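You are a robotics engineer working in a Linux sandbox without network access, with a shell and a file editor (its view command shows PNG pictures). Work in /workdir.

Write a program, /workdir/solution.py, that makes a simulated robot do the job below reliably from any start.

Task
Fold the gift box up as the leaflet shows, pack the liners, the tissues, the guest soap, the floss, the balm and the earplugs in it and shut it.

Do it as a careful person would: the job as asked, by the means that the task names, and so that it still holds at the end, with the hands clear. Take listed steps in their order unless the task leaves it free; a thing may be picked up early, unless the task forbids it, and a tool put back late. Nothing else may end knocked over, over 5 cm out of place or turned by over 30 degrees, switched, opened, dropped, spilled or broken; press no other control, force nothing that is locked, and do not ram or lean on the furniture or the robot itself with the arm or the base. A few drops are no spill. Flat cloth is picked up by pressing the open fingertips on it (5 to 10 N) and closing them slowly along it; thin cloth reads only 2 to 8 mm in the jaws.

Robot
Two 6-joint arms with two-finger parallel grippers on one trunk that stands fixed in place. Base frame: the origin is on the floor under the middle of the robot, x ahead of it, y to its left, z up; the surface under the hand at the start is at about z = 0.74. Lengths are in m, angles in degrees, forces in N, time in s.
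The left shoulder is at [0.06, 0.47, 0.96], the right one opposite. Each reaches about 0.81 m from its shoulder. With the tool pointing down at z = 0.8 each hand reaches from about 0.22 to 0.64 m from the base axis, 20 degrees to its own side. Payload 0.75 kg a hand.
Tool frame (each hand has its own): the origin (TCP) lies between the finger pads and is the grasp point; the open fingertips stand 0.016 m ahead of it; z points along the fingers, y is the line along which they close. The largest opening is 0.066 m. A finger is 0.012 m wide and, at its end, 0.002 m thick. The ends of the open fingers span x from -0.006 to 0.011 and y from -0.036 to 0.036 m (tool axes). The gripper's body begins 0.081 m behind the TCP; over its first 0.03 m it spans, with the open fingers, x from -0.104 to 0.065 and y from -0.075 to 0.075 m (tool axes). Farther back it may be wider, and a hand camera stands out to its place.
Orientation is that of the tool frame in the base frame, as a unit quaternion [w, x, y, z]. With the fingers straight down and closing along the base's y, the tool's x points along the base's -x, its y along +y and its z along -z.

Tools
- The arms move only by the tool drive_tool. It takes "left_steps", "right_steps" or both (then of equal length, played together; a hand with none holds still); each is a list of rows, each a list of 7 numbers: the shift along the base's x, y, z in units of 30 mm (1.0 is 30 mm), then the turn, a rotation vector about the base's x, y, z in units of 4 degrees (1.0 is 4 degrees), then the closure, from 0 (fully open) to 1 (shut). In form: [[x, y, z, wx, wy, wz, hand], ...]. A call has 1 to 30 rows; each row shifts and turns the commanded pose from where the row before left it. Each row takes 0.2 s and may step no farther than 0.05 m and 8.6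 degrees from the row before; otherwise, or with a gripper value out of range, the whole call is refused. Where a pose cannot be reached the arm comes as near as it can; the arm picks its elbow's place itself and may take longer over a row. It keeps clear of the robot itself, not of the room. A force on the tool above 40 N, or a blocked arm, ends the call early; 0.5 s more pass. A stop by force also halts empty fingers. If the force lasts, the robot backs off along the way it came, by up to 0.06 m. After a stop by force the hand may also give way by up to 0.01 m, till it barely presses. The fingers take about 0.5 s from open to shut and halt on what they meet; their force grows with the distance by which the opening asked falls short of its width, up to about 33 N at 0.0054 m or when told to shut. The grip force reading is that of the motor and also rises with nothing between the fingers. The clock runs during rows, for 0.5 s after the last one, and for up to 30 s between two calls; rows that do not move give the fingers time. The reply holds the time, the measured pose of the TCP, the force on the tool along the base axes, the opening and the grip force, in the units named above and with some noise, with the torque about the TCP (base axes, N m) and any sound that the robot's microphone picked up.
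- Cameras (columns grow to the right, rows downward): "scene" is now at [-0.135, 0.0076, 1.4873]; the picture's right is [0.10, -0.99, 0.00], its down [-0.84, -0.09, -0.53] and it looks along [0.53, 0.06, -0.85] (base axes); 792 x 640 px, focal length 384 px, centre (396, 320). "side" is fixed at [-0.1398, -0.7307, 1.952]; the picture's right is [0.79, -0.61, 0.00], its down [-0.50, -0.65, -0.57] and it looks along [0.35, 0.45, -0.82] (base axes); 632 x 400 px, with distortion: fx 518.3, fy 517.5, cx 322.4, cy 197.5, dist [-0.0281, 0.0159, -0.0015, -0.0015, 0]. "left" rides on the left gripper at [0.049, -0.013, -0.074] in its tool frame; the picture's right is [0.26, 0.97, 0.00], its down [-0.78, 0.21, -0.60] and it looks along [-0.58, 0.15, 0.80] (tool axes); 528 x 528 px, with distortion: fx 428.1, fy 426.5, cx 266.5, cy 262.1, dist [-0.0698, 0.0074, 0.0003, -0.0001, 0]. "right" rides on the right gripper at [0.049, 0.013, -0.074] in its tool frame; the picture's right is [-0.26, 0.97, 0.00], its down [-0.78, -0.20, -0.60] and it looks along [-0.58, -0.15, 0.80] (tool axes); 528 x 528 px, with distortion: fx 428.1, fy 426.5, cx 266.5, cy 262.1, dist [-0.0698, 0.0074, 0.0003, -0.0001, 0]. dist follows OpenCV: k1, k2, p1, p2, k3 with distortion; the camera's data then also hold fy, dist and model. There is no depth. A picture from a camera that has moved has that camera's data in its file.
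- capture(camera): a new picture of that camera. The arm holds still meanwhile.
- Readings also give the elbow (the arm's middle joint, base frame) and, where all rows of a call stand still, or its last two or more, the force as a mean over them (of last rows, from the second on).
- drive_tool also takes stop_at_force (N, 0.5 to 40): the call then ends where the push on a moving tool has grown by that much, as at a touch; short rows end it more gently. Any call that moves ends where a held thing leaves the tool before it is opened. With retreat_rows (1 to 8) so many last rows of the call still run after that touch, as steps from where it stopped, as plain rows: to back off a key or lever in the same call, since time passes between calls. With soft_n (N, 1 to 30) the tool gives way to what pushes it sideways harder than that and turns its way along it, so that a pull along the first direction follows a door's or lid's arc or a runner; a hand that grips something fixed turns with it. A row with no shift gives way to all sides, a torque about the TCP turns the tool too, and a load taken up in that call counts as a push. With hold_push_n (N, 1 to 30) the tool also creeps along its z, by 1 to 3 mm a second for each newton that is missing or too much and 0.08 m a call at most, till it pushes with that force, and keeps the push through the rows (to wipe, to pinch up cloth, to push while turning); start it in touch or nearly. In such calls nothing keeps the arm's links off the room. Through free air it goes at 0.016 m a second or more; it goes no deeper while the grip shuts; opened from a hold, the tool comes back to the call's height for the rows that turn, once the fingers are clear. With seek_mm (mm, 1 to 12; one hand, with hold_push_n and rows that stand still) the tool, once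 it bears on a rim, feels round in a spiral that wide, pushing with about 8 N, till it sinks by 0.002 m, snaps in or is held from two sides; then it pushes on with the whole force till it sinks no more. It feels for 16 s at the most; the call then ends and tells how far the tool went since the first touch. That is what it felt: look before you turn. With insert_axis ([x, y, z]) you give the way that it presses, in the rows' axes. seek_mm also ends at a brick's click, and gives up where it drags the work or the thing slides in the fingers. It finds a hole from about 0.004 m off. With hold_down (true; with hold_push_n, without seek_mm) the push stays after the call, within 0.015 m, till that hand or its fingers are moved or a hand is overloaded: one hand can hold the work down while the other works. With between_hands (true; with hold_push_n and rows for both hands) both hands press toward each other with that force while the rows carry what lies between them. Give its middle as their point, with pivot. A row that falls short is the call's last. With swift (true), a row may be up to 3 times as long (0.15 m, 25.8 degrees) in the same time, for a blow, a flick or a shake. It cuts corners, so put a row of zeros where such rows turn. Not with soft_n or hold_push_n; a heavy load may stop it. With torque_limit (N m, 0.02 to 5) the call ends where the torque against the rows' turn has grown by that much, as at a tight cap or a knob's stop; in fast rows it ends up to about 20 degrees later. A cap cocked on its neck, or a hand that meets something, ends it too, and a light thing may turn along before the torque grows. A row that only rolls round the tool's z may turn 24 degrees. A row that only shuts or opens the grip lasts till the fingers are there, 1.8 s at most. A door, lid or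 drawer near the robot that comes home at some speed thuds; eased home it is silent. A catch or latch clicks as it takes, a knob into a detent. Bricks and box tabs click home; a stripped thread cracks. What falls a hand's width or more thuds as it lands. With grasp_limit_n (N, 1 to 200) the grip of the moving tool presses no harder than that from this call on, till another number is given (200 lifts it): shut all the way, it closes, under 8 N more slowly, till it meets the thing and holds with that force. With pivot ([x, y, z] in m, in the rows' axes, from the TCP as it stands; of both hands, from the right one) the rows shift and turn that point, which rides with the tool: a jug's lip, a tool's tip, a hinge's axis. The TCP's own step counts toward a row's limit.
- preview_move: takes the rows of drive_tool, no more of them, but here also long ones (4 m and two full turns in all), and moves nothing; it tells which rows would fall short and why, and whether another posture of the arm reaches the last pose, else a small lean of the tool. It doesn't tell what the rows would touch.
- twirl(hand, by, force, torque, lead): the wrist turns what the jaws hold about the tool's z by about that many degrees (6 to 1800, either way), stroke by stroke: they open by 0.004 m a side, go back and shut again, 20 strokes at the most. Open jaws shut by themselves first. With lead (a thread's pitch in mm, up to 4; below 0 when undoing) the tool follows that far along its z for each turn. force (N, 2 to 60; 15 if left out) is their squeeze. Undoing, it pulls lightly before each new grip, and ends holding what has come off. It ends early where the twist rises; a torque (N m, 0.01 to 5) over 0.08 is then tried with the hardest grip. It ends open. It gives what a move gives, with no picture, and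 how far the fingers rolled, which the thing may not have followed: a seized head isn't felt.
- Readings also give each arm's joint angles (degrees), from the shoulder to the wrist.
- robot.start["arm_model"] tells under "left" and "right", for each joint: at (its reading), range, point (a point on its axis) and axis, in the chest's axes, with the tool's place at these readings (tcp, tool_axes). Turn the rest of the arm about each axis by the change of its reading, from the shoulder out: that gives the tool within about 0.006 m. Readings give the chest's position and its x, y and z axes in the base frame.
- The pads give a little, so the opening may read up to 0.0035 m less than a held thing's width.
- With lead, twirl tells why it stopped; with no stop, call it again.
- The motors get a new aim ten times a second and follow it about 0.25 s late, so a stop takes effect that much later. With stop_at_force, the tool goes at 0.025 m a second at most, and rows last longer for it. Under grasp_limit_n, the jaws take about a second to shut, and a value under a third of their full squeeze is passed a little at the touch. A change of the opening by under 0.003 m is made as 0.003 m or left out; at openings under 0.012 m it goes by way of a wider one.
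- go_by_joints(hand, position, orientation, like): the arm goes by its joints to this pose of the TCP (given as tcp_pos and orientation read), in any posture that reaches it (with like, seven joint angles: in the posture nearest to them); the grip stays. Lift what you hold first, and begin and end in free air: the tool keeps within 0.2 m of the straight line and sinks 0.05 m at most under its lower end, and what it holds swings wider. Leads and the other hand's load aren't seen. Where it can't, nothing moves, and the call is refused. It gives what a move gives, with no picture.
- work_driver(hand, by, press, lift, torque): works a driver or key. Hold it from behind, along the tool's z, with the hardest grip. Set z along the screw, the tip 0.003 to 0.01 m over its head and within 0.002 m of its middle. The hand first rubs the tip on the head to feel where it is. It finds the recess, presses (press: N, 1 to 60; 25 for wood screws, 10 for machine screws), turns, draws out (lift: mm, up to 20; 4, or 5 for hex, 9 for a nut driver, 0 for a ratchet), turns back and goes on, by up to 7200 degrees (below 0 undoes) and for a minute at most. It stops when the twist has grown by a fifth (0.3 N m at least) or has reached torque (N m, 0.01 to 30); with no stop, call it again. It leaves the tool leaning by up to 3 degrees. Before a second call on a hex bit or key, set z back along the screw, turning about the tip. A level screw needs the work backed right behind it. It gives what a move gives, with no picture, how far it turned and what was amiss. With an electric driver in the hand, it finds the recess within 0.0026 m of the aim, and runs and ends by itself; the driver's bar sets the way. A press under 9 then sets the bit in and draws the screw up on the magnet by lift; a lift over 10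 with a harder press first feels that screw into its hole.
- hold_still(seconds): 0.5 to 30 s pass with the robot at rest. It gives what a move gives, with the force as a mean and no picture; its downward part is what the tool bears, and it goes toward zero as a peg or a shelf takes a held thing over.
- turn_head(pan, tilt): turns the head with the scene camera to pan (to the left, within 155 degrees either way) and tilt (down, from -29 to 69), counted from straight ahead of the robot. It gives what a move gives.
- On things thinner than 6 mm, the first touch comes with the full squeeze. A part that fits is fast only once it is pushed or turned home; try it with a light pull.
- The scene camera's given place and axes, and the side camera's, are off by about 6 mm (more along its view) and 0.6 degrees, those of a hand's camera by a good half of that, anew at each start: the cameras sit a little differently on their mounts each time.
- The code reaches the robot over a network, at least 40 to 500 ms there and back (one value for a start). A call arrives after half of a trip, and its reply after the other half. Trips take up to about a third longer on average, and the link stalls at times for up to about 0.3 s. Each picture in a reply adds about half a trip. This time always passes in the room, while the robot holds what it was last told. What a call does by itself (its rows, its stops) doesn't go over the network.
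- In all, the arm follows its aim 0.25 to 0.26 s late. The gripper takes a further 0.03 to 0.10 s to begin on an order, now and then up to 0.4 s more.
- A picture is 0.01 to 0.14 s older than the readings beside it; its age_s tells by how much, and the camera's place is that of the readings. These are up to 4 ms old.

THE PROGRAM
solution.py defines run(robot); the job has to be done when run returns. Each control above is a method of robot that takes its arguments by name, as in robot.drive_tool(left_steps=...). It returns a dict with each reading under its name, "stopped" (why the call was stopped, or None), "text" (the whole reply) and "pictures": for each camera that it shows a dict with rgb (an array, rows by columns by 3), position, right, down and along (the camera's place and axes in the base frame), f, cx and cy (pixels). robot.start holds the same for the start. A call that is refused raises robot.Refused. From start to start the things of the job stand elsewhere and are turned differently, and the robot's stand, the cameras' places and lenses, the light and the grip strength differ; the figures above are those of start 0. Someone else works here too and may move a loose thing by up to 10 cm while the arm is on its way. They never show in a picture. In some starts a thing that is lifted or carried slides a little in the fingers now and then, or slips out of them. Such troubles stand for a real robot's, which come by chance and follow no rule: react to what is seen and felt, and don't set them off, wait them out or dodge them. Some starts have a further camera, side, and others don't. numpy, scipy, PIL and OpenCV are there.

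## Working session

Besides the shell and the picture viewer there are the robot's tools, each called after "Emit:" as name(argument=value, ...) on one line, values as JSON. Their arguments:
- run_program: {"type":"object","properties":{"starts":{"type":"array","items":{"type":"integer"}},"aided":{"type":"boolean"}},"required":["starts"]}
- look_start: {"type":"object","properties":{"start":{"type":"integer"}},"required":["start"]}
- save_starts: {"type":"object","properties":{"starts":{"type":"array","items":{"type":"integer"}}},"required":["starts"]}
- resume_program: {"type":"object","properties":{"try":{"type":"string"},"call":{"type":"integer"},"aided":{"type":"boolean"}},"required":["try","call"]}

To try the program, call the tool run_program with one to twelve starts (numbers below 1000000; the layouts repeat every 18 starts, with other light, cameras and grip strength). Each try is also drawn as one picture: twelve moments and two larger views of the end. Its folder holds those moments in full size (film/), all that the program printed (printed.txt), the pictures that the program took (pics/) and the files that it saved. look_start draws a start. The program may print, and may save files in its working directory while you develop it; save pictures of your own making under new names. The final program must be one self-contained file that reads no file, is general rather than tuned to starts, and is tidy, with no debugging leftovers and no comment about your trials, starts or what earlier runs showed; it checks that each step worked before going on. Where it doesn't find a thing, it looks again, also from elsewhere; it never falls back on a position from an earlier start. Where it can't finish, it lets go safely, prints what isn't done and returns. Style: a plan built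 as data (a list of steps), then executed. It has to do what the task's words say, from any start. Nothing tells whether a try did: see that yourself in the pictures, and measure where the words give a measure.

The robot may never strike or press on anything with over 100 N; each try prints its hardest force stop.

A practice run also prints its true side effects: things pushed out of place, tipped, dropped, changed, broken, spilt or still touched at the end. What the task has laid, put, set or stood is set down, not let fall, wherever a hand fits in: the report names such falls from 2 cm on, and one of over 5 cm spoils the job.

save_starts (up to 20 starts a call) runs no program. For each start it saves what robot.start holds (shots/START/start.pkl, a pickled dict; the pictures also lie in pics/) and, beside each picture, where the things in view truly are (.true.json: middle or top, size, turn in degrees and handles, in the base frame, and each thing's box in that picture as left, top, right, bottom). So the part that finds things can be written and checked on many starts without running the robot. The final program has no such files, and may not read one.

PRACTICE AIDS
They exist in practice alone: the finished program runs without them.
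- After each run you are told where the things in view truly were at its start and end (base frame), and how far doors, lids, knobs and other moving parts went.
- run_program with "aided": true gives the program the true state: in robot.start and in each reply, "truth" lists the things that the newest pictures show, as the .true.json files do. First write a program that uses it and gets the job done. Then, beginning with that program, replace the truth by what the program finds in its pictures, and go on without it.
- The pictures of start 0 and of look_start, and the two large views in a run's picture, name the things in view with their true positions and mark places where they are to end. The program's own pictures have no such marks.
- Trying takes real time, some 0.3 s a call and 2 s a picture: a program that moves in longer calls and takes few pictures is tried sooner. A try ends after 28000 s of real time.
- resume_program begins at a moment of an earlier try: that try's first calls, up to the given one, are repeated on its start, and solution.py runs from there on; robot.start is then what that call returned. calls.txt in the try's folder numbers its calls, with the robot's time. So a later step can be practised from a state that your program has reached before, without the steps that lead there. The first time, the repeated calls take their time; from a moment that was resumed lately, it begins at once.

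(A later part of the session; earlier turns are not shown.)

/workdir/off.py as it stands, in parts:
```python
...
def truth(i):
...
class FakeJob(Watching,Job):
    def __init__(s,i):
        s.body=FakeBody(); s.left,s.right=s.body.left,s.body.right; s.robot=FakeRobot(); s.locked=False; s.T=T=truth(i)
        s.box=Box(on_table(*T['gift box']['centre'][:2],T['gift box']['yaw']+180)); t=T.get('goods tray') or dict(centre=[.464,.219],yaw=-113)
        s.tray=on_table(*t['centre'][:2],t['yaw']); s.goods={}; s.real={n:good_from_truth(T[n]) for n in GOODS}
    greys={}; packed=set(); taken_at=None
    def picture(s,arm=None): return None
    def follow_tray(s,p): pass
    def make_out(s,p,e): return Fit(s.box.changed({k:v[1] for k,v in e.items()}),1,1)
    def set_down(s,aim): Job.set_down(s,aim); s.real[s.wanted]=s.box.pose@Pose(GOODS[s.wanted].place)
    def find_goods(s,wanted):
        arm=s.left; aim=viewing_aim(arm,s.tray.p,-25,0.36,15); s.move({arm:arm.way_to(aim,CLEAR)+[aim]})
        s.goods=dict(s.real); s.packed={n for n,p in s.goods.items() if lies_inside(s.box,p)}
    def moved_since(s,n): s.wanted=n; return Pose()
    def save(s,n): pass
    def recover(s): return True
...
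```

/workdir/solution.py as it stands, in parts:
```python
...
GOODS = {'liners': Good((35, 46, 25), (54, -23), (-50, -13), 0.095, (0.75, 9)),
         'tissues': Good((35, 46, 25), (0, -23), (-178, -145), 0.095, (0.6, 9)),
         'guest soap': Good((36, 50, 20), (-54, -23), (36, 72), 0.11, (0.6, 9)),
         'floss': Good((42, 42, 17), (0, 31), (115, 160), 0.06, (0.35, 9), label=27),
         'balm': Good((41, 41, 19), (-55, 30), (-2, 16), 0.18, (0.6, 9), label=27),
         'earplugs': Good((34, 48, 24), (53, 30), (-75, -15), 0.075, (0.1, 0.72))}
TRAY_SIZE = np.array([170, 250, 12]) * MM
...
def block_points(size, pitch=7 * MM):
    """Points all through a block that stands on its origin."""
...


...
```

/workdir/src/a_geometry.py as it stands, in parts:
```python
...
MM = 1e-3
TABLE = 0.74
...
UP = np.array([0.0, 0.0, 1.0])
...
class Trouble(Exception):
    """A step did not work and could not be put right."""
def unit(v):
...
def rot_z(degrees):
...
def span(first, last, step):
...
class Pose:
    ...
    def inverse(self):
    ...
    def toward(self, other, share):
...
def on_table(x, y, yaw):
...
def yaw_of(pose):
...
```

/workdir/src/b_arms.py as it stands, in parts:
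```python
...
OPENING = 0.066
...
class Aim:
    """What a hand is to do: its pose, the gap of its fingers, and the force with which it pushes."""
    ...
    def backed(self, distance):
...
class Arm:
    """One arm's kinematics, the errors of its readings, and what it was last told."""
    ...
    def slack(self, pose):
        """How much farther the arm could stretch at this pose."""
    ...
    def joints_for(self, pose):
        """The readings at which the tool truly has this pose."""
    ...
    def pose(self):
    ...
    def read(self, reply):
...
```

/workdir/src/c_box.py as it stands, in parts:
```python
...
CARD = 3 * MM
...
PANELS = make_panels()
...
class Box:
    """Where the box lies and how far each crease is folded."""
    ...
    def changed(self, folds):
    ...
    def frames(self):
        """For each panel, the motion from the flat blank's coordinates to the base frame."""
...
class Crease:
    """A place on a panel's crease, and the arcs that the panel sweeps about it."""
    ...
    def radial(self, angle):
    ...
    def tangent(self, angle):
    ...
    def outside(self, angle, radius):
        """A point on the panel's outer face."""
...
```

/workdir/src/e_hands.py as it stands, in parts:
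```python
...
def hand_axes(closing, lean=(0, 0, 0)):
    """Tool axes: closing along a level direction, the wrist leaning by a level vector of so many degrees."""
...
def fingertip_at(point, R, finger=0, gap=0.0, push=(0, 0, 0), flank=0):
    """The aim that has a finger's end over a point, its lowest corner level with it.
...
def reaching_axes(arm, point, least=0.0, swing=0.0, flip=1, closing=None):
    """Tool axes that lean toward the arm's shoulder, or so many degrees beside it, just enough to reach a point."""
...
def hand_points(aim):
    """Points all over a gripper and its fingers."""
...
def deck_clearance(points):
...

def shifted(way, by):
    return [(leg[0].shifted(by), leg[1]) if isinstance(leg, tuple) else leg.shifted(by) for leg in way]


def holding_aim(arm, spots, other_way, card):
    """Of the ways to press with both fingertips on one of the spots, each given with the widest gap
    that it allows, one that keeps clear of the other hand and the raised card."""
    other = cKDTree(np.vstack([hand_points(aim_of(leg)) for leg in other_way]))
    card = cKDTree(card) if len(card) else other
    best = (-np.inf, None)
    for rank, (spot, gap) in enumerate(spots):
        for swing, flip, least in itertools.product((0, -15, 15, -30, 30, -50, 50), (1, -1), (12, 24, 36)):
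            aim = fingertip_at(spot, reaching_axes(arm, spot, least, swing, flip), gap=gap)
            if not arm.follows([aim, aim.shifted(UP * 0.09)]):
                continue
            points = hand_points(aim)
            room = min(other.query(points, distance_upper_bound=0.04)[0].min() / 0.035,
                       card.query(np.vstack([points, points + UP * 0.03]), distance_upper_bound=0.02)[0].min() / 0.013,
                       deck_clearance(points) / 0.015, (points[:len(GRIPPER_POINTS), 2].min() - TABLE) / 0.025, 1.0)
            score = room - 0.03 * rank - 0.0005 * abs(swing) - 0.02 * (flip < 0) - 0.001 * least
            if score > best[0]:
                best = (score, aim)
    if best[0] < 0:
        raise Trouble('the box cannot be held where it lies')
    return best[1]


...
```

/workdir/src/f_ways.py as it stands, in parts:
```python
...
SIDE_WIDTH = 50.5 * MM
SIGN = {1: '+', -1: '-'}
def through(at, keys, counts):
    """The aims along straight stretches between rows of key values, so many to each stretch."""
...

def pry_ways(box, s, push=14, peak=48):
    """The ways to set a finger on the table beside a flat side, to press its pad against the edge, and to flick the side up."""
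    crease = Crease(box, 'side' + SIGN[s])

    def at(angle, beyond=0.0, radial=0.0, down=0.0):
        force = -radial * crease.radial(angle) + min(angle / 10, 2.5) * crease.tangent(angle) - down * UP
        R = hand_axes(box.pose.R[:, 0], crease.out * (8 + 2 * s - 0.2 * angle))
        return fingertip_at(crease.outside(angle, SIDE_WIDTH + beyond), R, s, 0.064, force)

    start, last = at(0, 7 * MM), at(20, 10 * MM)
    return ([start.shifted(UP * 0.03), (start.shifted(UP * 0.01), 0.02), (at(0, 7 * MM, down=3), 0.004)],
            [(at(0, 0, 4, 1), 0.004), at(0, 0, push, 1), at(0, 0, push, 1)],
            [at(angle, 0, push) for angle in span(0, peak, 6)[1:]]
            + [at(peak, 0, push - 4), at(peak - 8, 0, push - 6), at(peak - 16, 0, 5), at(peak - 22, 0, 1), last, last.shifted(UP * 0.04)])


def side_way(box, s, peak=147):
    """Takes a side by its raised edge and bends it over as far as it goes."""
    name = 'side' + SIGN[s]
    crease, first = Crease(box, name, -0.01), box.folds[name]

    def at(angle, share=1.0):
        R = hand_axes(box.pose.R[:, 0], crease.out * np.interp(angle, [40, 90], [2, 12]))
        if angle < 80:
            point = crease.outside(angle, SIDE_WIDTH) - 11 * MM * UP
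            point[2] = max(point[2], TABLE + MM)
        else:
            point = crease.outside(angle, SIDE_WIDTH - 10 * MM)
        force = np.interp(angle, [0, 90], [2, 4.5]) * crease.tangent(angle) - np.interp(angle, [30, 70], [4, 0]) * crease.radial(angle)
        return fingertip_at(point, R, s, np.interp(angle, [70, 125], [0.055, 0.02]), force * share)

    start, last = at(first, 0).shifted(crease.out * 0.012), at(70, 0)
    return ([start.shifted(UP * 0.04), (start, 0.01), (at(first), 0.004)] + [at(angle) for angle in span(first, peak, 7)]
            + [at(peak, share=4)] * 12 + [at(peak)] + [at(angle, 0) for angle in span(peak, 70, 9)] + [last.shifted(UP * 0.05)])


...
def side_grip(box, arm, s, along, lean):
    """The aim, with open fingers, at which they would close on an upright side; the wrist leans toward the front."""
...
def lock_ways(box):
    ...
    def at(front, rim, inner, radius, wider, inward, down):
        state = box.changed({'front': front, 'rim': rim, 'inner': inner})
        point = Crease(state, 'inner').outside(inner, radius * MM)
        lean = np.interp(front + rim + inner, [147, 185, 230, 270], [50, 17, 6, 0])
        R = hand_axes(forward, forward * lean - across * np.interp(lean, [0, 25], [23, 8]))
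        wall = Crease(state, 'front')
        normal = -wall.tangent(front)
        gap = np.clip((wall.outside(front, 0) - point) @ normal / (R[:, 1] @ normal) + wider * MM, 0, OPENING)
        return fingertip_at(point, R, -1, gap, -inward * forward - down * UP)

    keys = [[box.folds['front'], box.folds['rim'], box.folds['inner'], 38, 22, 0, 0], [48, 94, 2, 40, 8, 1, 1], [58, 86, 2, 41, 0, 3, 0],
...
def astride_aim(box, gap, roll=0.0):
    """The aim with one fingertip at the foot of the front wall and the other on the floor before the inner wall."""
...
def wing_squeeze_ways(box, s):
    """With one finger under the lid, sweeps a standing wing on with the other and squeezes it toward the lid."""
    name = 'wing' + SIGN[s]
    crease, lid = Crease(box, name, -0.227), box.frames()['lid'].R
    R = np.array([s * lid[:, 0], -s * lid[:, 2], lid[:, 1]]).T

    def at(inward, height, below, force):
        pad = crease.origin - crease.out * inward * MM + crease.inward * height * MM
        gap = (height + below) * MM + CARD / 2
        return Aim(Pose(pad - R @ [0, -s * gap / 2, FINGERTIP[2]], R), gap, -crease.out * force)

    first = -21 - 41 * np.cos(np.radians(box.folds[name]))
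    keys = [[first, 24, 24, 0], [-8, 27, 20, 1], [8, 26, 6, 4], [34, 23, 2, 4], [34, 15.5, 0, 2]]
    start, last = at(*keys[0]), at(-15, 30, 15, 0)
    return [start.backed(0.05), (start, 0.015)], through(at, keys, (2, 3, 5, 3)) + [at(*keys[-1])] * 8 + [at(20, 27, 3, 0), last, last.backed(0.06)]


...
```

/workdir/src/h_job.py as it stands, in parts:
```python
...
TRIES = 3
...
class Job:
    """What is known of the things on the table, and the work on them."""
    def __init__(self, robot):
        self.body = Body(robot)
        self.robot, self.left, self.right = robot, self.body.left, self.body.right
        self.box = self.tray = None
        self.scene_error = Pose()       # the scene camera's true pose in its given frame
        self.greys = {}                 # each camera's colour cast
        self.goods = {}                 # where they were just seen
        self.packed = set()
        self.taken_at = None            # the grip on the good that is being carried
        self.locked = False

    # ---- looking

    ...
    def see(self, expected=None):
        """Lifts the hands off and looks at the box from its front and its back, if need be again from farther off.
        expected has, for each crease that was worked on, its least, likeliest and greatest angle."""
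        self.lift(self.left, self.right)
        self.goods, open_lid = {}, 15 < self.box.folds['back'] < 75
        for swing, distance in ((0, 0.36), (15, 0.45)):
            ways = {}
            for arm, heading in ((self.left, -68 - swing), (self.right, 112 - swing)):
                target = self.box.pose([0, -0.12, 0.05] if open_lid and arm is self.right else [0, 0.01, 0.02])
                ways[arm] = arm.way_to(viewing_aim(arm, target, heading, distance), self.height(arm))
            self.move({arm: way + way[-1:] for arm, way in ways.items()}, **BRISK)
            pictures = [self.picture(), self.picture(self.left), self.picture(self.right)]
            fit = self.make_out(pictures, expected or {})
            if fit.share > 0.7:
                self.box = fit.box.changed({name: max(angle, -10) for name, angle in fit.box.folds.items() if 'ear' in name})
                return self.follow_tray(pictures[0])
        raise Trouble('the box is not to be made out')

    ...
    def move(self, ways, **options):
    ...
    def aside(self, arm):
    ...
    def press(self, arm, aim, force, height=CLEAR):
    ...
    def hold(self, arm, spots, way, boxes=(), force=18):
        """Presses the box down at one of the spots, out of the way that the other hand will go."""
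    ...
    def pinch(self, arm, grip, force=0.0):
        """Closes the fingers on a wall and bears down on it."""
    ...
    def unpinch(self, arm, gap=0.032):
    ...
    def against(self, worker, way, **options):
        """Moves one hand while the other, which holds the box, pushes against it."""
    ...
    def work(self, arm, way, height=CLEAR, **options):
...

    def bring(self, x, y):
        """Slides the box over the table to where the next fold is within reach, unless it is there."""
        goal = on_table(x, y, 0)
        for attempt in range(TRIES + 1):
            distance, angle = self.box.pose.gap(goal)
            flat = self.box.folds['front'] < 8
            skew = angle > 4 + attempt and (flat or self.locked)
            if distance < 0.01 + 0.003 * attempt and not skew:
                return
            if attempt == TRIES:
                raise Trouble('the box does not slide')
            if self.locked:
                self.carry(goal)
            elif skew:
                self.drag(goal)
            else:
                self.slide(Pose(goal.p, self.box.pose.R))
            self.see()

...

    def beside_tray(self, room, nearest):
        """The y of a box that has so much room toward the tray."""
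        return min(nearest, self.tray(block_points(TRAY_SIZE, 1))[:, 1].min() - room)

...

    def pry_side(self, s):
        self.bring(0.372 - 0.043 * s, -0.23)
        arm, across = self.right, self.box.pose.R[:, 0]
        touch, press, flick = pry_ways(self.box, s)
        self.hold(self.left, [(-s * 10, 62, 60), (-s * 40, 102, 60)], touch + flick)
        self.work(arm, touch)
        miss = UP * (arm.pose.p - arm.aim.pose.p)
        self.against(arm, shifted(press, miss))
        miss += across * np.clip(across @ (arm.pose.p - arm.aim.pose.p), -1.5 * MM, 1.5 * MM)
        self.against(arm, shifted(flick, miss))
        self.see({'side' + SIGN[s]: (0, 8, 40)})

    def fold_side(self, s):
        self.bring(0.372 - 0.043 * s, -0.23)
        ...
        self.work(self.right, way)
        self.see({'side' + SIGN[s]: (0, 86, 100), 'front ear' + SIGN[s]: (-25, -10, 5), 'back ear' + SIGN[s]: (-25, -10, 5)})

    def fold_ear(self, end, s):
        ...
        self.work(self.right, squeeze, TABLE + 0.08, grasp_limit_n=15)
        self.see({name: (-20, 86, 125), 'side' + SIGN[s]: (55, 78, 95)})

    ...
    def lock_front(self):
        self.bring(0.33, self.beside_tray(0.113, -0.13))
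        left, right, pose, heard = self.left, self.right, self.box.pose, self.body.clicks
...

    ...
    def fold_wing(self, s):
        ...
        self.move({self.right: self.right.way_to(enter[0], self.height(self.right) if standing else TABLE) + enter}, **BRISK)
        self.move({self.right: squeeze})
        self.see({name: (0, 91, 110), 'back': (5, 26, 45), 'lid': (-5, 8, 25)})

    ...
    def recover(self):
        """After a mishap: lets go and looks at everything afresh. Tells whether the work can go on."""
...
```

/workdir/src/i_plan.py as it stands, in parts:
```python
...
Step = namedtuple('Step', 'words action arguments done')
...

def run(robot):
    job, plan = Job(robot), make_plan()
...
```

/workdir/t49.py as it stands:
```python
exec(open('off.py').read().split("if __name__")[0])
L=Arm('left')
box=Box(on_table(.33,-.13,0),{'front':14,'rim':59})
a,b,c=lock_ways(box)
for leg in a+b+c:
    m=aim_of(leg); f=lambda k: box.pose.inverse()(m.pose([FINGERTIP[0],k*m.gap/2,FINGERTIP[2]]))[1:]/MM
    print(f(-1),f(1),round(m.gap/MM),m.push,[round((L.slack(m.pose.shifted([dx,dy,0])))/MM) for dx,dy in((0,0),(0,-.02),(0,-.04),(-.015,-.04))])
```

```bash
cd /workdir; python3 - <<'E'
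def sub(p, old, new, n=1):
    s=open(p).read(); assert s.count(old)>=1, (p, old); open(p,'w').write(s.replace(old,new))
def between(p, a, b, new):
    s=open(p).read(); i=s.index(a); k=s.index(b,i); open(p,'w').write(s[:i]+new+s[k:])
p='src/f_ways.py'
between(p,'def pry_ways','def side_way','''def pry_ways(box, push, peak=48):
    """The ways to press a finger's pad against the far side's edge as it lies flat, and to flick the side up by it."""
    crease = Crease(box, 'side+')

    def at(angle, beyond=0.0, radial=0.0, down=0.0):
        force = -radial * crease.radial(angle) + min(angle / 10, 2.5) * crease.tangent(angle) - down * UP
        R = hand_axes(box.pose.R[:, 0], crease.out * (10 - 0.2 * angle))
        return fingertip_at(crease.outside(angle, SIDE_WIDTH + beyond), R, 1, 0.064, force)

    start, last = at(0, 9 * MM), at(20, 10 * MM)
    touch = [start.shifted(UP * 0.03), (start.shifted(UP * 0.01), 0.02), (at(0, 9 * MM, down=4), 0.004), (at(0, 0, 3, 4), 0.003), at(0, 0, push, 4)]
    flick = ([at(0, 0, push, 4)] * 2 + [at(angle, 0, push) for angle in span(0, peak, 6)]
             + [at(peak, 0, push), at(peak - 8, 0, push), at(peak - 16, 0, 5), at(peak - 22, 0, 1), last, last.shifted(UP * 0.04)])
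    return touch, flick


''')
sub(p,'''"""Takes a side by its raised edge and bends it over as far as it goes."""''','''"""Takes a side by its raised edge, bends it over as far as it goes, and keeps it pressed there for a while."""''')
sub(p,"[at(peak, share=4)] * 12","[at(peak, share=4)] * 58")
sub(p,'''        gap = np.clip((wall.outside(front, 0) - point) @ normal / (R[:, 1] @ normal) + wider * MM, 0, OPENING)
        return fingertip_at(point, R, -1, gap, -inward * forward - down * UP)
''','''        gap = (wall.outside(front, 0) - point) @ normal / (R[:, 1] @ normal) + wider * MM
        if front < 45:
            gap = min(gap, (point[2] - TABLE - 0.032) / abs(R[2, 1]))     # the outer finger keeps above the tray
        return fingertip_at(point, R, -1, np.clip(gap, 0, OPENING), -inward * forward - down * UP)
''')
sub(p,'''    keys = [[first, 24, 24, 0], [-8, 27, 20, 1], [8, 26, 6, 4], [34, 23, 2, 4], [34, 15.5, 0, 2]]
    start, last = at(*keys[0]), at(-15, 30, 15, 0)
    return [start.backed(0.05), (start, 0.015)], through(at, keys, (2, 3, 5, 3)) + [at(*keys[-1])] * 8 + [at(20, 27, 3, 0), last, last.backed(0.06)]
''','''    keys = [[first, 24, 24, 0], [2, 25, 23, 2], [5, 25, 4, 3], [5, 25, 4, 3], [30, 20, 1, 4], [30, 13, 0, 2]]
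    start, last = at(*keys[0]), at(-15, 30, 15, 0)
    return [start.backed(0.05), (start, 0.015)], through(at, keys, (4, 2, 3, 6, 2)) + [at(*keys[-1])] * 10 + [at(20, 27, 3, 0), last, last.backed(0.06)]
''')
p='src/e_hands.py'
between(p,'def shifted(way','def holding_aim','')
p='src/h_job.py'
sub(p,"""self.box = fit.box.changed({name: max(angle, -10) for name, angle in fit.box.folds.items() if 'ear' in name})""","self.box = fit.box")
sub(p,"""        self.locked = False
""","""        self.locked = False
        self.attempt = 0                # how often the step in hand has been tried before
""")
between(p,'    def bring(self','    def beside_tray','''    def bring(self, x, y, upright=0):
        """Slides the box over the table to where the next fold is within reach, unless it is there.
        Taking it by a side also straightens that side, which is done for each that leans at less than upright."""
        goal = on_table(x, y, 0)
        for attempt in range(TRIES + 2):
            distance, angle = self.box.pose.gap(goal)
            standing = {s: self.box.folds['side' + SIGN[s]] - 2 * s for s in SIGN if self.box.folds['side' + SIGN[s]] > 60}
            leaning = attempt < 2 and min(standing.values(), default=90) < upright
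            if distance < 0.011 + 0.002 * attempt and angle < 4 + attempt and not leaning:
                return
            if attempt > TRIES:
                raise Trouble('the box does not slide')
            if standing:
                self.carry(goal, min(standing, key=standing.get))
            else:
                self.drag(goal)
            self.see()

    def drag(self, goal):
        """Turns and slides the flat box with a fingertip on each end."""
        ways = {}
        for arm, along in ((self.left, 0.15), (self.right, -0.17)):
            spot = rot_z(np.clip(-yaw_of(self.box.pose) / 2, -25, 25)) @ [0, along, CARD]
            start, end = self.box.pose(spot), goal(spot)
            R = reaching_axes(arm, max(start, end, key=lambda point: np.linalg.norm(point - arm.shoulder)), 6)
            self.press(arm, fingertip_at(start, R), 8)
            heading = unit(end - start)
            force = 12 - 4 * heading @ unit((start - arm.shoulder) * [1, 1, 0])     # an arm that draws in bears down less
            ways[arm] = [fingertip_at(self.box.pose.toward(goal, share)(spot) - UP * MM, R, push=min(60 * share, 7) * heading - force * UP)
                         for share in (0.05, 0.1, 0.4, 0.7, 1.0, 1.0)]
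        self.move(ways, step=0.01)
        self.box = Box(goal, self.box.folds)

    def carry(self, goal, s):
        """Slides the box by one of its sides."""
        arm = self.right
        self.aside(self.left)
        self.pinch(arm, side_grip(self.box, arm, s, 0, -10))
        self.move({arm: [Aim(goal @ self.box.pose.inverse() @ arm.aim.pose, 0, unit(goal.p - self.box.pose.p))] * 2}, step=0.012)
        self.unpinch(arm)
        self.box = Box(goal, self.box.folds)

''')
between(p,'    def pry_side','    def fold_side','''    def pry_side(self):
        self.bring(0.329, -0.23)
        arm, across = self.right, self.box.pose.R[:, 0]
        touch, flick = pry_ways(self.box, 12 + 2 * self.attempt)
        self.hold(self.left, [(-10, 62, 60), (-40, 102, 60)], touch + flick)
        self.work(arm, touch)
        for way in (flick[:2], flick):
            miss = across * (across @ (arm.pose.p - flick[0].pose.p))
            self.against(arm, [aim.shifted(miss) for aim in way])
        self.see({'side+': (0, 12, 40)})

''')
sub(p,"(0, 86, 100), 'front ear' + SIGN[s]: (-25, -10, 5), 'back ear' + SIGN[s]: (-25, -10, 5)})","(0, 88, 100), 'front ear' + SIGN[s]: (-30, -18, 5), 'back ear' + SIGN[s]: (-30, -18, 5)})")
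sub(p,"self.see({name: (-20, 86, 125), 'side' + SIGN[s]: (55, 78, 95)})","self.see({name: (-25, 86, 125), 'side' + SIGN[s]: (55, 83, 97)})")
sub(p,"self.bring(0.33, self.beside_tray(0.113, -0.13))","self.bring(0.327, max(self.beside_tray(0.13, -0.13), -0.156), 83)")
sub(p,"""        self.move({self.right: squeeze})
""","""        self.against(self.right, squeeze)
""")
sub(p,"(0, 91, 110), 'back'","(0, 93, 112), 'back'")
p='src/i_plan.py'
between(p,'Step = ','def run(','''Step = namedtuple('Step', 'words action arguments done needs', defaults=[()])


def folded(name, low, high=115):
    return lambda job: low <= job.box.folds[name] <= high


def is_shut(job):
    return all(folded(*crease)(job) for crease in (('back', 84, 96), ('lid', 85, 98), ('wing+', 70), ('wing-', 70)))


def make_plan():
    ends = ((1, 'far'), (-1, 'near'))
    plan = [Step('find the box and the tray', Job.survey, (), lambda job: job.box is not None)]
    for (s, end), action in zip(ends, (Job.pry_side, Job.raise_side)):
        lift = Step(f'lift the {end} side off the table', action, (), folded('side' + SIGN[s], 6))
        plan += [lift, Step(f'fold the {end} side up', Job.fold_side, (s,), folded('side' + SIGN[s], 78), [lift])]
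    plan += [Step(f'fold the {end} {wall} ear in', Job.fold_ear, (wall, s), folded(f'{wall} ear' + SIGN[s], 80, 125))
             for wall in ('back', 'front') for s, end in ends]
    curl = Step('fold the wall top over', Job.curl_top, (), folded('rim', 35, 125))
    plan += [Step('bend the front wall up', Job.raise_front, (), folded('front', 17)), curl,
             Step('press the inner wall down till its tabs click', Job.lock_front, (), lambda job: job.locked, [curl]),
             Step('bend the back wall up', Job.raise_back, (), lambda job: job.box.slope > 22)]
    plan += [Step(f'fold the {end} wing in', Job.fold_wing, (s,), folded('wing' + SIGN[s], 86.5)) for s, end in ends]
    plan += [Step('fold the flap in', Job.fold_flap, (), folded('flap', 62))]
    packing = [Step(f'pack the {name}', Job.pack, (name,), lambda job, name=name: name in job.packed) for name in GOODS]
    return plan + packing + [Step('shut the lid', Job.shut, (), is_shut, packing)]


def carry_out(job, step):
    """Works at a step till it is seen to be done, first making good what it needs. Tells whether it is done."""
    for attempt in range(TRIES):
        if step.done(job):
            return True
        if not all(carry_out(job, need) for need in step.needs):
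            return False
        job.attempt = attempt
        try:
            step.action(job, *step.arguments)
        except (Trouble, job.robot.Refused) as trouble:
            print(f'{step.words}: {trouble}')
            if not job.recover():
                return False
    return step.done(job)


''')
E
python3 t49.py | head -9; sed -i 's/greys={}; packed=set(); taken_at=None/greys={}; packed=set(); taken_at=None; attempt=0/' off.py; python3 off.py 9 | head -70
```

```text
[151.8  86.4] [171.8  62.6] 31 [0. 0. 0.] [238, 223, 207, 216]
[151.8  56.4] [171.8  32.6] 31 [0. 0. 0.] [236, 221, 205, 214]
[129.4  63.5] [155.5  32.6] 41 [-0.  -0.2 -0.2] [221, 206, 190, 199]
[118.3  68.7] [148.7  32.6] 47 [-0.  -0.3 -0.3] [215, 199, 183, 192]
[106.7  71.7] [139.6  32.6] 51 [-0.  -0.5 -0.5] [207, 191, 175, 183]
[95.1 72.5] [128.8  32.6] 52 [-0.  -0.7 -0.7] [198, 182, 166, 174]
[83.9 71.3] [116.6  32.6] 51 [-0.  -0.8 -0.8] [189, 172, 156, 164]
[73.6 68.2] [109.9  25.1] 56 [-0. -1. -1.] [181, 165, 148, 156]
[69.3 70.6] [103.9  29.5] 54 [-0.  -2.  -0.5] [177, 161, 144, 152]
######## layout 9
== 1 lift the far side off the table ok 221 rows 0.5s
== 2 fold the far side up ok 198 rows 0.6s
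== 3 lift the near side off the table ok 256 rows 0.6s
== 4 fold the near side up ok 202 rows 0.7s
== 5 fold the far back ear in ok 229 rows 0.7s
== 6 fold the near back ear in ok 131 rows 0.5s
== 7 fold the far front ear in ok 182 rows 0.5s
== 8 fold the near front ear in ok 205 rows 0.8s
== 9 bend the front wall up ok 180 rows 0.5s
== 10 fold the wall top over ok 107 rows 0.2s
   UNREACHABLE left [22, 23, 24] of 25 in lock_front
   UNREACHABLE left [0] of 5 in lock_front/squeeze_walls
   CLOSE hands/deck [ 11  40 100] at [2 0 0] of 4 in lock_front/squeeze_walls
   UNREACHABLE left [2, 3] of 4 in lock_front/squeeze_walls
   UNREACHABLE left [0] of 5 in lock_front/squeeze_walls
   CLOSE hands/deck [ 11  40 100] at [2 0 0] of 4 in lock_front/squeeze_walls
   UNREACHABLE left [2, 3] of 4 in lock_front/squeeze_walls
   UNREACHABLE left [0] of 5 in lock_front/squeeze_walls
   CLOSE hands/deck [ 11  40 100] at [2 0 0] of 4 in lock_front/squeeze_walls
   UNREACHABLE left [2, 3] of 4 in lock_front/squeeze_walls
   UNREACHABLE left [0] of 5 in lock_front/squeeze_walls
   CLOSE hands/deck [ 11  40 100] at [2 0 0] of 4 in lock_front/squeeze_walls
   UNREACHABLE left [2, 3] of 4 in lock_front/squeeze_walls
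   UNREACHABLE left [0] of 5 in lock_front/squeeze_walls
   CLOSE hands/deck [ 11  40 100] at [2 0 0] of 4 in lock_front/squeeze_walls
   UNREACHABLE left [2, 3] of 4 in lock_front/squeeze_walls
   UNREACHABLE left [0] of 5 in lock_front/squeeze_walls
   CLOSE hands/deck [ 11  40 100] at [2 0 0] of 4 in lock_front/squeeze_walls
   UNREACHABLE left [2, 3] of 4 in lock_front/squeeze_walls
   UNREACHABLE left [0] of 5 in lock_front/squeeze_walls
   CLOSE hands/deck [ 11  40 100] at [2 0 0] of 4 in lock_front/squeeze_walls
   UNREACHABLE left [2, 3] of 4 in lock_front/squeeze_walls
   UNREACHABLE left [0] of 5 in lock_front/squeeze_walls
== 11 press the inner wall down till its tabs click ok 324 rows 0.6s
== 12 bend the back wall up ok 267 rows 0.5s
== 13 fold the far wing in ok 240 rows 0.7s
== 14 fold the near wing in ok 192 rows 0.6s
== 15 fold the flap in ok 149 rows 0.6s
== 16 pack the liners ok 242 rows 0.7s
== 17 pack the tissues ok 105 rows 0.5s
== 18 pack the guest soap ok 74 rows 0.5s
== 19 pack the floss ok 69 rows 0.6s
== 20 pack the balm ok 63 rows 1.3s
== 21 pack the earplugs ok 63 rows 0.9s
== 22 shut the lid ok 182 rows 0.3s
rows 3881 calls 255 time 1005.7
```

```bash
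cd /workdir; cat > t49.py <<'E'
exec(open('off.py').read().split("if __name__")[0])
L=Arm('left')
for x,y,yaw in ((.33,-.13,0),(.33,-.14,0),(.33,-.15,0),(.327,-.156,0),(.315,-.156,0),(.33,-.156,-10),(.33,-.165,-10),(.33,-.165,-15),(.33,-.175,-20)):
    box=Box(on_table(x,y,yaw),{'front':14,'rim':59})
    m=astride_aim(box,.029); print(x,y,yaw,L.joints_for(m.pose),round(L.slack(m.pose)/MM), round(deck_clearance(hand_points(m))/MM))
for i in (9,17,2):
    T=truth(i); t=T['goods tray']; tray=on_table(*t['centre'][:2],t['yaw']); P=tray(block_points(TRAY_SIZE,.002))
    for x,y,yaw in ((.33,-.148,0),(.33,-.156,-10),(.33,-.165,-15),(.33,-.175,-20)):
        Q=on_table(x,y,yaw).inverse()(P); print(i,y,yaw,round(Q[np.abs(Q[:,0])<.105,1].min()/MM))
E
python3 t49.py
```

```text
0.33 -0.13 0 [ 70.7  60.2  51.6 -24.6  62.5  81.1] 37 43
0.33 -0.14 0 [ 71.   62.9  46.1 -24.1  65.2  80.1] 28 43
0.33 -0.15 0 [ 71.3  66.1  39.5 -23.5  68.4  78.9] 18 43
0.327 -0.156 0 [ 71.8  68.1  35.6 -23.3  70.4  78.5] 14 40
0.315 -0.156 0 [ 72.9  66.6  38.6 -23.6  69.4  80.2] 17 29
0.33 -0.156 -10 [ 70.   65.1  41.6 -22.3  63.1  68.4] 21 51
0.33 -0.165 -10 [ 70.3  68.5  34.7 -21.8  66.4  67.2] 13 51
0.33 -0.165 -15 [ 69.4  67.2  37.4 -20.9  63.1  61.9] 16 56
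0.33 -0.175 -20 [ 68.9  70.5  30.5 -19.1  64.6  55. ] 9 61
9 -0.148 0 113
9 -0.156 -10 135
9 -0.165 -15 149
9 -0.175 -20 150
17 -0.148 0 116
17 -0.156 -10 123
17 -0.165 -15 131
17 -0.175 -20 137
2 -0.148 0 138
2 -0.156 -10 147
2 -0.165 -15 154
2 -0.175 -20 161
```

```bash
cd /workdir; cat > t52.py <<'E'
exec(open('off.py').read().split("if __name__")[0])
for i in range(18):
    T=truth(i); b=Box(on_table(*T['gift box']['centre'][:2],T['gift box']['yaw']+180))
    P=np.vstack([f(PANELS[n][3]) for n,f in b.frames().items()]); print(i,P[P[:,0].argmin(),:2]/MM,end='; ')
E
python3 t52.py; python3 -c "
from PIL import Image
a=Image.open('/workdir/runs/096_start31/film/05_568s.png'); print(a.size); a.save('/workdir/v/a.png')"
```

```text
0 [ 231.2 -455.8]; 1 [198.1 -91.4]; 2 [ 158.4 -347.3]; 3 [ 268.6 -146.8]; 4 [134.2 -27.2]; 5 [167.7 -59.4]; 6 [216.1 -43.6]; 7 [ 177.  -131.5]; 8 [ 206.6 -323.3]; 9 [ 166.9 -213. ]; 10 [ 211.6 -126. ]; 11 [ 157.6 -156.6]; 12 [ 231.5 -326.1]; 13 [ 171.1 -142.5]; 14 [ 175.  -264.5]; 15 [ 209.8 -342.2]; 16 [184.5 -69.8]; 17 [ 285.5 -514.1]; (640, 400)
```

View /workdir/v/a.png

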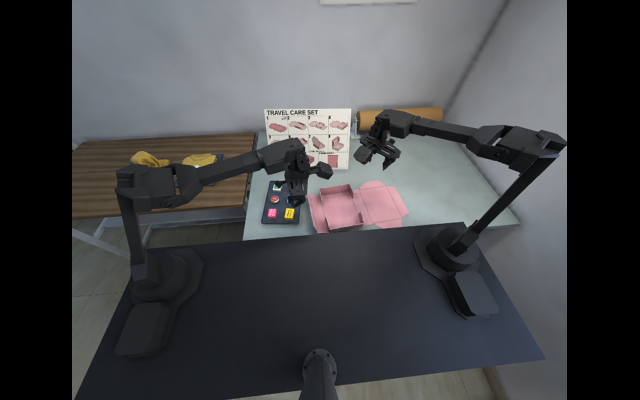

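```bash
cd /workdir; python3 - <<'E'
def sub(p, old, new, n=1):
    s=open(p).read(); assert s.count(old)>=1, (p, old); open(p,'w').write(s.replace(old,new))
p='src/h_job.py'
sub(p,"def bring(self, x, y, upright=0):","def bring(self, x, y, yaw=0, upright=0):")
sub(p,"goal = on_table(x, y, 0)","goal = on_table(x, y, yaw)")
sub(p,"self.bring(0.327, max(self.beside_tray(0.13, -0.13), -0.156), 83)","self.bring(0.33, max(self.beside_tray(0.13, -0.137), -0.156), -10, upright=83)")
E
cat > solution.py <<'E'
import time
def run(robot):
    t = time.time(); robot.hold_still(seconds=10); t1 = time.time()
    robot.capture(camera='scene'); t2 = time.time(); robot.capture(camera='left')
    open('log.txt', 'w').write('%.1f %.1f %.1f %.1f\n' % (t % 1000, t1 - t, t2 - t1, time.time() - t2))
E
```

```text
(no output)
```

Emit:
run_program(starts=[0,1,2,3,4], aided=true)

```text
start 0: the program ran to its end; ended at 11 s after 3 calls; force stops 0; side effects: none; picture: runs/102_start0/film.png
truly, at the start (base frame, m): gift box middle [0.419, -0.243, 0.741], turned 168.0 degrees; liners middle [0.346, 0.209, 0.757], turned -12.0 degrees; gift box inside top [0.418, -0.245, 0.743], turned 168.0 degrees; tissues middle [0.406, 0.116, 0.757], turned -8.0 degrees; guest soap middle [0.329, 0.133, 0.754], turned -16.0 degrees; floss middle [0.498, 0.176, 0.752], turned -107.0 degrees; balm middle [0.422, 0.192, 0.753], turned -92.0 degrees; earplugs middle [0.482, 0.1, 0.756], turned -10.0 degrees; gift box front wall middle [0.44, -0.144, 0.741], turned to -0.0 degrees (shut 90.0, open 0.0); gift box wall top middle [0.446, -0.116, 0.741], turned to -0.0 degrees (shut 90.0, open 0.0); gift box right front ear middle [0.317, -0.116, 0.741], turned to -0.0 degrees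 (shut 90.0, open 0.0); gift box inner wall middle [0.452, -0.089, 0.741], turned to -0.0 degrees (shut 90.0, open 0.0); gift box right side middle [0.295, -0.217, 0.741], turned to 0.0 degrees (shut 90.0, open 0.0); goods tray middle [0.414, 0.154, 0.746], turned -102.0 degrees; gift box left front ear middle [0.564, -0.17, 0.741], turned to -0.0 degrees (shut 90.0, open 0.0); gift box left side middle [0.542, -0.27, 0.741], turned to 0.0 degrees (shut 90.0, open 0.0)
truly, at the end (base frame, m): gift box middle [0.419, -0.243, 0.741], turned 168.0 degrees; liners middle [0.346, 0.209, 0.757], turned -12.0 degrees; gift box inside top [0.418, -0.245, 0.743], turned 168.0 degrees; tissues middle [0.406, 0.116, 0.757], turned -8.0 degrees; guest soap middle [0.329, 0.133, 0.754], turned -16.0 degrees; floss middle [0.498, 0.176, 0.752], turned -107.0 degrees; balm middle [0.422, 0.192, 0.753], turned -92.0 degrees; earplugs middle [0.482, 0.1, 0.756], turned -10.0 degrees; gift box front wall middle [0.44, -0.144, 0.741], turned to -0.0 degrees (shut 90.0, open 0.0); gift box wall top middle [0.446, -0.116, 0.741], turned to -0.0 degrees (shut 90.0, open 0.0); gift box right front ear middle [0.317, -0.116, 0.741], turned to -0.0 degrees (shut 90.0, open 0.0); gift box inner wall middle [0.452, -0.089, 0.741], turned to -0.0 degrees (shut 90.0, open 0.0); gift box right side middle [0.295, -0.217, 0.741], turned to 0.0 degrees (shut 90.0, open 0.0); goods tray middle [0.414, 0.154, 0.746], turned -102.0 degrees; gift box left front ear middle [0.564, -0.17, 0.741], turned to -0.0 degrees (shut 90.0, open 0.0); gift box left side middle [0.542, -0.27, 0.741], turned to 0.0 degrees (shut 90.0, open 0.0)
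truly, parts that move: gift box front wall turns from 90 (shut) to 0 (open) degrees: -0 at the start, -0 to -0 on the way, -0 at the end; gift box wall top turns from 90 (shut) to 0 (open) degrees: -0 at the start, -0 to -0 on the way, -0 at the end; gift box right front ear turns from 90 (shut) to 0 (open) degrees: -0 at the start, -0 to -0 on the way, -0 at the end; gift box inner wall turns from 90 (shut) to 0 (open) degrees: -0 at the start, -0 to -0 on the way, -0 at the end; gift box right side turns from 90 (shut) to 0 (open) degrees: 0 at the start, 0 to 0 on the way, 0 at the end; gift box left front ear turns from 90 (shut) to 0 (open) degrees: -0 at the start, -0 to -0 on the way, -0 at the end; gift box left side turns from 90 (shut) to 0 (open) degrees: 0 at the start, 0 to 0 on the way, 0 at the end

start 1: the program ran to its end; ended at 11 s after 3 calls; force stops 0; side effects: none; picture: runs/102_start1/film.png
truly, at the start (base frame, m): gift box middle [0.377, -0.15, 0.741], turned -161.0 degrees; liners middle [0.297, 0.172, 0.757], turned 45.0 degrees; gift box inside top [0.377, -0.152, 0.743], turned -161.0 degrees; tissues middle [0.407, 0.173, 0.757], turned 49.0 degrees; guest soap middle [0.352, 0.117, 0.754], turned 41.0 degrees; floss middle [0.406, 0.283, 0.752], turned -50.0 degrees; balm middle [0.351, 0.227, 0.753], turned -35.0 degrees; earplugs middle [0.461, 0.228, 0.756], turned 47.0 degrees; goods tray middle [0.379, 0.2, 0.746], turned -45.0 degrees; gift box right front ear middle [0.223, -0.095, 0.741], turned to -0.0 degrees (shut 90.0, open 0.0); gift box front wall middle [0.343, -0.054, 0.741], turned to -0.0 degrees (shut 90.0, open 0.0); gift box wall top middle [0.333, -0.027, 0.741], turned to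 -0.0 degrees (shut 90.0, open 0.0); gift box inner wall middle [0.324, -0.001, 0.741], turned to -0.0 degrees (shut 90.0, open 0.0); gift box right side middle [0.257, -0.192, 0.741], turned to 0.0 degrees (shut 90.0, open 0.0); gift box left front ear middle [0.462, -0.011, 0.741], turned to -0.0 degrees (shut 90.0, open 0.0); gift box right back ear middle [0.291, -0.288, 0.741], turned to 0.0 degrees (shut 90.0, open 0.0)
truly, at the end (base frame, m): gift box middle [0.377, -0.15, 0.741], turned -161.0 degrees; liners middle [0.297, 0.172, 0.757], turned 45.0 degrees; gift box inside top [0.377, -0.152, 0.743], turned -161.0 degrees; tissues middle [0.407, 0.173, 0.757], turned 49.0 degrees; guest soap middle [0.352, 0.117, 0.754], turned 41.0 degrees; floss middle [0.406, 0.283, 0.752], turned -50.0 degrees; balm middle [0.351, 0.227, 0.753], turned -35.0 degrees; earplugs middle [0.461, 0.228, 0.756], turned 47.0 degrees; goods tray middle [0.379, 0.2, 0.746], turned -45.0 degrees; gift box right front ear middle [0.223, -0.095, 0.741], turned to -0.0 degrees (shut 90.0, open 0.0); gift box front wall middle [0.343, -0.054, 0.741], turned to -0.0 degrees (shut 90.0, open 0.0); gift box wall top middle [0.333, -0.027, 0.741], turned to -0.0 degrees (shut 90.0, open 0.0); gift box inner wall middle [0.324, -0.001, 0.741], turned to -0.0 degrees (shut 90.0, open 0.0); gift box right side middle [0.257, -0.192, 0.741], turned to 0.0 degrees (shut 90.0, open 0.0); gift box left front ear middle [0.462, -0.011, 0.741], turned to -0.0 degrees (shut 90.0, open 0.0); gift box right back ear middle [0.291, -0.288, 0.741], turned to 0.0 degrees (shut 90.0, open 0.0)
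truly, parts that move: gift box right front ear turns from 90 (shut) to 0 (open) degrees: -0 at the start, -0 to -0 on the way, -0 at the end; gift box front wall turns from 90 (shut) to 0 (open) degrees: -0 at the start, -0 to -0 on the way, -0 at the end; gift box wall top turns from 90 (shut) to 0 (open) degrees: -0 at the start, -0 to -0 on the way, -0 at the end; gift box inner wall turns from 90 (shut) to 0 (open) degrees: -0 at the start, -0 to -0 on the way, -0 at the end; gift box right side turns from 90 (shut) to 0 (open) degrees: 0 at the start, 0 to 0 on the way, 0 at the end; gift box left front ear turns from 90 (shut) to 0 (open) degrees: -0 at the start, -0 to -0 on the way, -0 at the end; gift box right back ear turns from 90 (shut) to 0 (open) degrees: 0 at the start, 0 to 0 on the way, 0 at the end

start 2: the program ran to its end; ended at 12 s after 3 calls; force stops 0; side effects: none; picture: runs/102_start2/film.png
truly, at the start (base frame, m): gift box middle [0.41, -0.216, 0.741], turned 147.0 degrees; liners middle [0.449, 0.206, 0.757], turned -83.0 degrees; gift box inside top [0.409, -0.218, 0.743], turned 147.0 degrees; tissues middle [0.38, 0.119, 0.757], turned -79.0 degrees; guest soap middle [0.372, 0.197, 0.754], turned -87.0 degrees; floss middle [0.467, 0.051, 0.752], turned -178.0 degrees; balm middle [0.458, 0.128, 0.753], turned -163.0 degrees; earplugs middle [0.389, 0.042, 0.756], turned -81.0 degrees; goods tray middle [0.419, 0.124, 0.746], turned -173.0 degrees; gift box right front ear middle [0.36, -0.061, 0.741], turned to -0.0 degrees (shut 90.0, open 0.0); gift box right side middle [0.304, -0.147, 0.741], turned to 0.0 degrees (shut 90.0, open 0.0); gift box front wall middle [0.465, -0.131, 0.741],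 turned to -0.0 degrees (shut 90.0, open 0.0); gift box wall top middle [0.481, -0.107, 0.741], turned to -0.0 degrees (shut 90.0, open 0.0); gift box right back ear middle [0.249, -0.232, 0.741], turned to 0.0 degrees (shut 90.0, open 0.0); gift box inner wall middle [0.496, -0.084, 0.741], turned to -0.0 degrees (shut 90.0, open 0.0); gift box back wall middle [0.355, -0.302, 0.741], turned to -0.0 degrees (shut 90.0, open 0.0)
truly, at the end (base frame, m): gift box middle [0.41, -0.216, 0.741], turned 147.0 degrees; liners middle [0.449, 0.206, 0.757], turned -83.0 degrees; gift box inside top [0.409, -0.218, 0.743], turned 147.0 degrees; tissues middle [0.38, 0.119, 0.757], turned -79.0 degrees; guest soap middle [0.372, 0.197, 0.754], turned -87.0 degrees; floss middle [0.467, 0.051, 0.752], turned -178.0 degrees; balm middle [0.458, 0.128, 0.753], turned -163.0 degrees; earplugs middle [0.389, 0.042, 0.756], turned -81.0 degrees; goods tray middle [0.419, 0.124, 0.746], turned -173.0 degrees; gift box right front ear middle [0.36, -0.061, 0.741], turned to -0.0 degrees (shut 90.0, open 0.0); gift box right side middle [0.304, -0.147, 0.741], turned to 0.0 degrees (shut 90.0, open 0.0); gift box front wall middle [0.465, -0.131, 0.741], turned to -0.0 degrees (shut 90.0, open 0.0); gift box wall top middle [0.481, -0.107, 0.741], turned to -0.0 degrees (shut 90.0, open 0.0); gift box right back ear middle [0.249, -0.232, 0.741], turned to 0.0 degrees (shut 90.0, open 0.0); gift box inner wall middle [0.496, -0.084, 0.741], turned to -0.0 degrees (shut 90.0, open 0.0); gift box back wall middle [0.355, -0.302, 0.741], turned to -0.0 degrees (shut 90.0, open 0.0)
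truly, parts that move: gift box right front ear turns from 90 (shut) to 0 (open) degrees: -0 at the start, -0 to -0 on the way, -0 at the end; gift box right side turns from 90 (shut) to 0 (open) degrees: 0 at the start, 0 to 0 on the way, 0 at the end; gift box front wall turns from 90 (shut) to 0 (open) degrees: -0 at the start, -0 to -0 on the way, -0 at the end; gift box wall top turns from 90 (shut) to 0 (open) degrees: -0 at the start, -0 to -0 on the way, -0 at the end; gift box right back ear turns from 90 (shut) to 0 (open) degrees: 0 at the start, 0 to 0 on the way, 0 at the end; gift box inner wall turns from 90 (shut) to 0 (open) degrees: -0 at the start, -0 to -0 on the way, -0 at the end; gift box back wall turns from 90 (shut) to 0 (open) degrees: -0 at the start, -0 to -0 on the way, -0 at the end

start 3: the program ran to its end; ended at 12 s after 3 calls; force stops 0; side effects: none; picture: runs/102_start3/film.png
truly, at the start (base frame, m): gift box middle [0.428, -0.247, 0.741], turned -175.0 degrees; liners middle [0.352, 0.158, 0.757], turned -13.0 degrees; gift box inside top [0.428, -0.249, 0.743], turned -175.0 degrees; tissues middle [0.411, 0.065, 0.757], turned -9.0 degrees; guest soap middle [0.335, 0.082, 0.754], turned -17.0 degrees; floss middle [0.504, 0.124, 0.752], turned -108.0 degrees; balm middle [0.428, 0.141, 0.753], turned -93.0 degrees; earplugs middle [0.487, 0.048, 0.756], turned -11.0 degrees; goods tray middle [0.419, 0.103, 0.746], turned -103.0 degrees; gift box right front ear middle [0.294, -0.155, 0.741], turned to -0.0 degrees (shut 90.0, open 0.0); gift box wall top middle [0.418, -0.117, 0.741], turned to -0.0 degrees (shut 90.0, open 0.0); gift box front wall middle [0.42, -0.145, 0.741], turned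 to -0.0 degrees (shut 90.0, open 0.0); gift box inner wall middle [0.415, -0.089, 0.741], turned to -0.0 degrees (shut 90.0, open 0.0); gift box right side middle [0.302, -0.257, 0.741], turned to 0.0 degrees (shut 90.0, open 0.0); gift box left front ear middle [0.546, -0.134, 0.741], turned to -0.0 degrees (shut 90.0, open 0.0); gift box right back ear middle [0.31, -0.358, 0.741], turned to 0.0 degrees (shut 90.0, open 0.0)
truly, at the end (base frame, m): gift box middle [0.428, -0.247, 0.741], turned -175.0 degrees; liners middle [0.352, 0.158, 0.757], turned -13.0 degrees; gift box inside top [0.428, -0.249, 0.743], turned -175.0 degrees; tissues middle [0.411, 0.065, 0.757], turned -9.0 degrees; guest soap middle [0.335, 0.082, 0.754], turned -17.0 degrees; floss middle [0.504, 0.124, 0.752], turned -108.0 degrees; balm middle [0.428, 0.141, 0.753], turned -93.0 degrees; earplugs middle [0.487, 0.048, 0.756], turned -11.0 degrees; goods tray middle [0.419, 0.103, 0.746], turned -103.0 degrees; gift box right front ear middle [0.294, -0.155, 0.741], turned to -0.0 degrees (shut 90.0, open 0.0); gift box wall top middle [0.418, -0.117, 0.741], turned to -0.0 degrees (shut 90.0, open 0.0); gift box front wall middle [0.42, -0.145, 0.741], turned to -0.0 degrees (shut 90.0, open 0.0); gift box inner wall middle [0.415, -0.089, 0.741], turned to -0.0 degrees (shut 90.0, open 0.0); gift box right side middle [0.302, -0.257, 0.741], turned to 0.0 degrees (shut 90.0, open 0.0); gift box left front ear middle [0.546, -0.134, 0.741], turned to -0.0 degrees (shut 90.0, open 0.0); gift box right back ear middle [0.31, -0.358, 0.741], turned to 0.0 degrees (shut 90.0, open 0.0)
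truly, parts that move: gift box right front ear turns from 90 (shut) to 0 (open) degrees: -0 at the start, -0 to -0 on the way, -0 at the end; gift box wall top turns from 90 (shut) to 0 (open) degrees: -0 at the start, -0 to -0 on the way, -0 at the end; gift box front wall turns from 90 (shut) to 0 (open) degrees: -0 at the start, -0 to -0 on the way, -0 at the end; gift box inner wall turns from 90 (shut) to 0 (open) degrees: -0 at the start, -0 to -0 on the way, -0 at the end; gift box right side turns from 90 (shut) to 0 (open) degrees: 0 at the start, 0 to 0 on the way, 0 at the end; gift box left front ear turns from 90 (shut) to 0 (open) degrees: -0 at the start, -0 to -0 on the way, -0 at the end; gift box right back ear turns from 90 (shut) to 0 (open) degrees: 0 at the start, 0 to 0 on the way, 0 at the end

start 4: the program ran to its end; ended at 11 s after 3 calls; force stops 0; side effects: none; picture: runs/102_start4/film.png
truly, at the start (base frame, m): gift box middle [0.311, -0.092, 0.741], turned -163.0 degrees; liners middle [0.414, 0.304, 0.757], turned -100.0 degrees; gift box inside top [0.312, -0.094, 0.743], turned -163.0 degrees; tissues middle [0.324, 0.24, 0.757], turned -96.0 degrees; guest soap middle [0.338, 0.317, 0.754], turned -104.0 degrees; floss middle [0.388, 0.151, 0.752], turned 165.0 degrees; balm middle [0.401, 0.227, 0.753], turned -180.0 degrees; earplugs middle [0.312, 0.164, 0.756], turned -98.0 degrees; gift box front wall middle [0.282, 0.005, 0.741], turned to -0.0 degrees (shut 90.0, open 0.0); gift box left front ear middle [0.403, 0.043, 0.741], turned to -0.0 degrees (shut 90.0, open 0.0); gift box left side middle [0.433, -0.055, 0.741], turned to 0.0 degrees (shut 90.0, open 0.0); gift box wall top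 middle [0.274, 0.032, 0.741], turned to -0.0 degrees (shut 90.0, open 0.0); gift box inner wall middle [0.266, 0.059, 0.741], turned to -0.0 degrees (shut 90.0, open 0.0); gift box back wall middle [0.341, -0.19, 0.741], turned to -0.0 degrees (shut 90.0, open 0.0); gift box left back ear middle [0.462, -0.152, 0.741], turned to 0.0 degrees (shut 90.0, open 0.0); goods tray middle [0.363, 0.234, 0.746], turned 170.0 degrees
truly, at the end (base frame, m): gift box middle [0.311, -0.092, 0.741], turned -163.0 degrees; liners middle [0.414, 0.304, 0.757], turned -100.0 degrees; gift box inside top [0.312, -0.094, 0.743], turned -163.0 degrees; tissues middle [0.324, 0.24, 0.757], turned -96.0 degrees; guest soap middle [0.338, 0.317, 0.754], turned -104.0 degrees; floss middle [0.388, 0.151, 0.752], turned 165.0 degrees; balm middle [0.401, 0.227, 0.753], turned -180.0 degrees; earplugs middle [0.312, 0.164, 0.756], turned -98.0 degrees; gift box front wall middle [0.282, 0.005, 0.741], turned to -0.0 degrees (shut 90.0, open 0.0); gift box left front ear middle [0.403, 0.043, 0.741], turned to -0.0 degrees (shut 90.0, open 0.0); gift box left side middle [0.433, -0.055, 0.741], turned to 0.0 degrees (shut 90.0, open 0.0); gift box wall top middle [0.274, 0.032, 0.741], turned to -0.0 degrees (shut 90.0, open 0.0); gift box inner wall middle [0.266, 0.059, 0.741], turned to -0.0 degrees (shut 90.0, open 0.0); gift box back wall middle [0.341, -0.19, 0.741], turned to -0.0 degrees (shut 90.0, open 0.0); gift box left back ear middle [0.462, -0.152, 0.741], turned to 0.0 degrees (shut 90.0, open 0.0); goods tray middle [0.363, 0.234, 0.746], turned 170.0 degrees
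truly, parts that move: gift box front wall turns from 90 (shut) to 0 (open) degrees: -0 at the start, -0 to -0 on the way, -0 at the end; gift box left front ear turns from 90 (shut) to 0 (open) degrees: -0 at the start, -0 to -0 on the way, -0 at the end; gift box left side turns from 90 (shut) to 0 (open) degrees: 0 at the start, 0 to 0 on the way, 0 at the end; gift box wall top turns from 90 (shut) to 0 (open) degrees: -0 at the start, -0 to -0 on the way, -0 at the end; gift box inner wall turns from 90 (shut) to 0 (open) degrees: -0 at the start, -0 to -0 on the way, -0 at the end; gift box back wall turns from 90 (shut) to 0 (open) degrees: -0 at the start, -0 to -0 on the way, -0 at the end; gift box left back ear turns from 90 (shut) to 0 (open) degrees: 0 at the start, 0 to 0 on the way, 0 at the end
```

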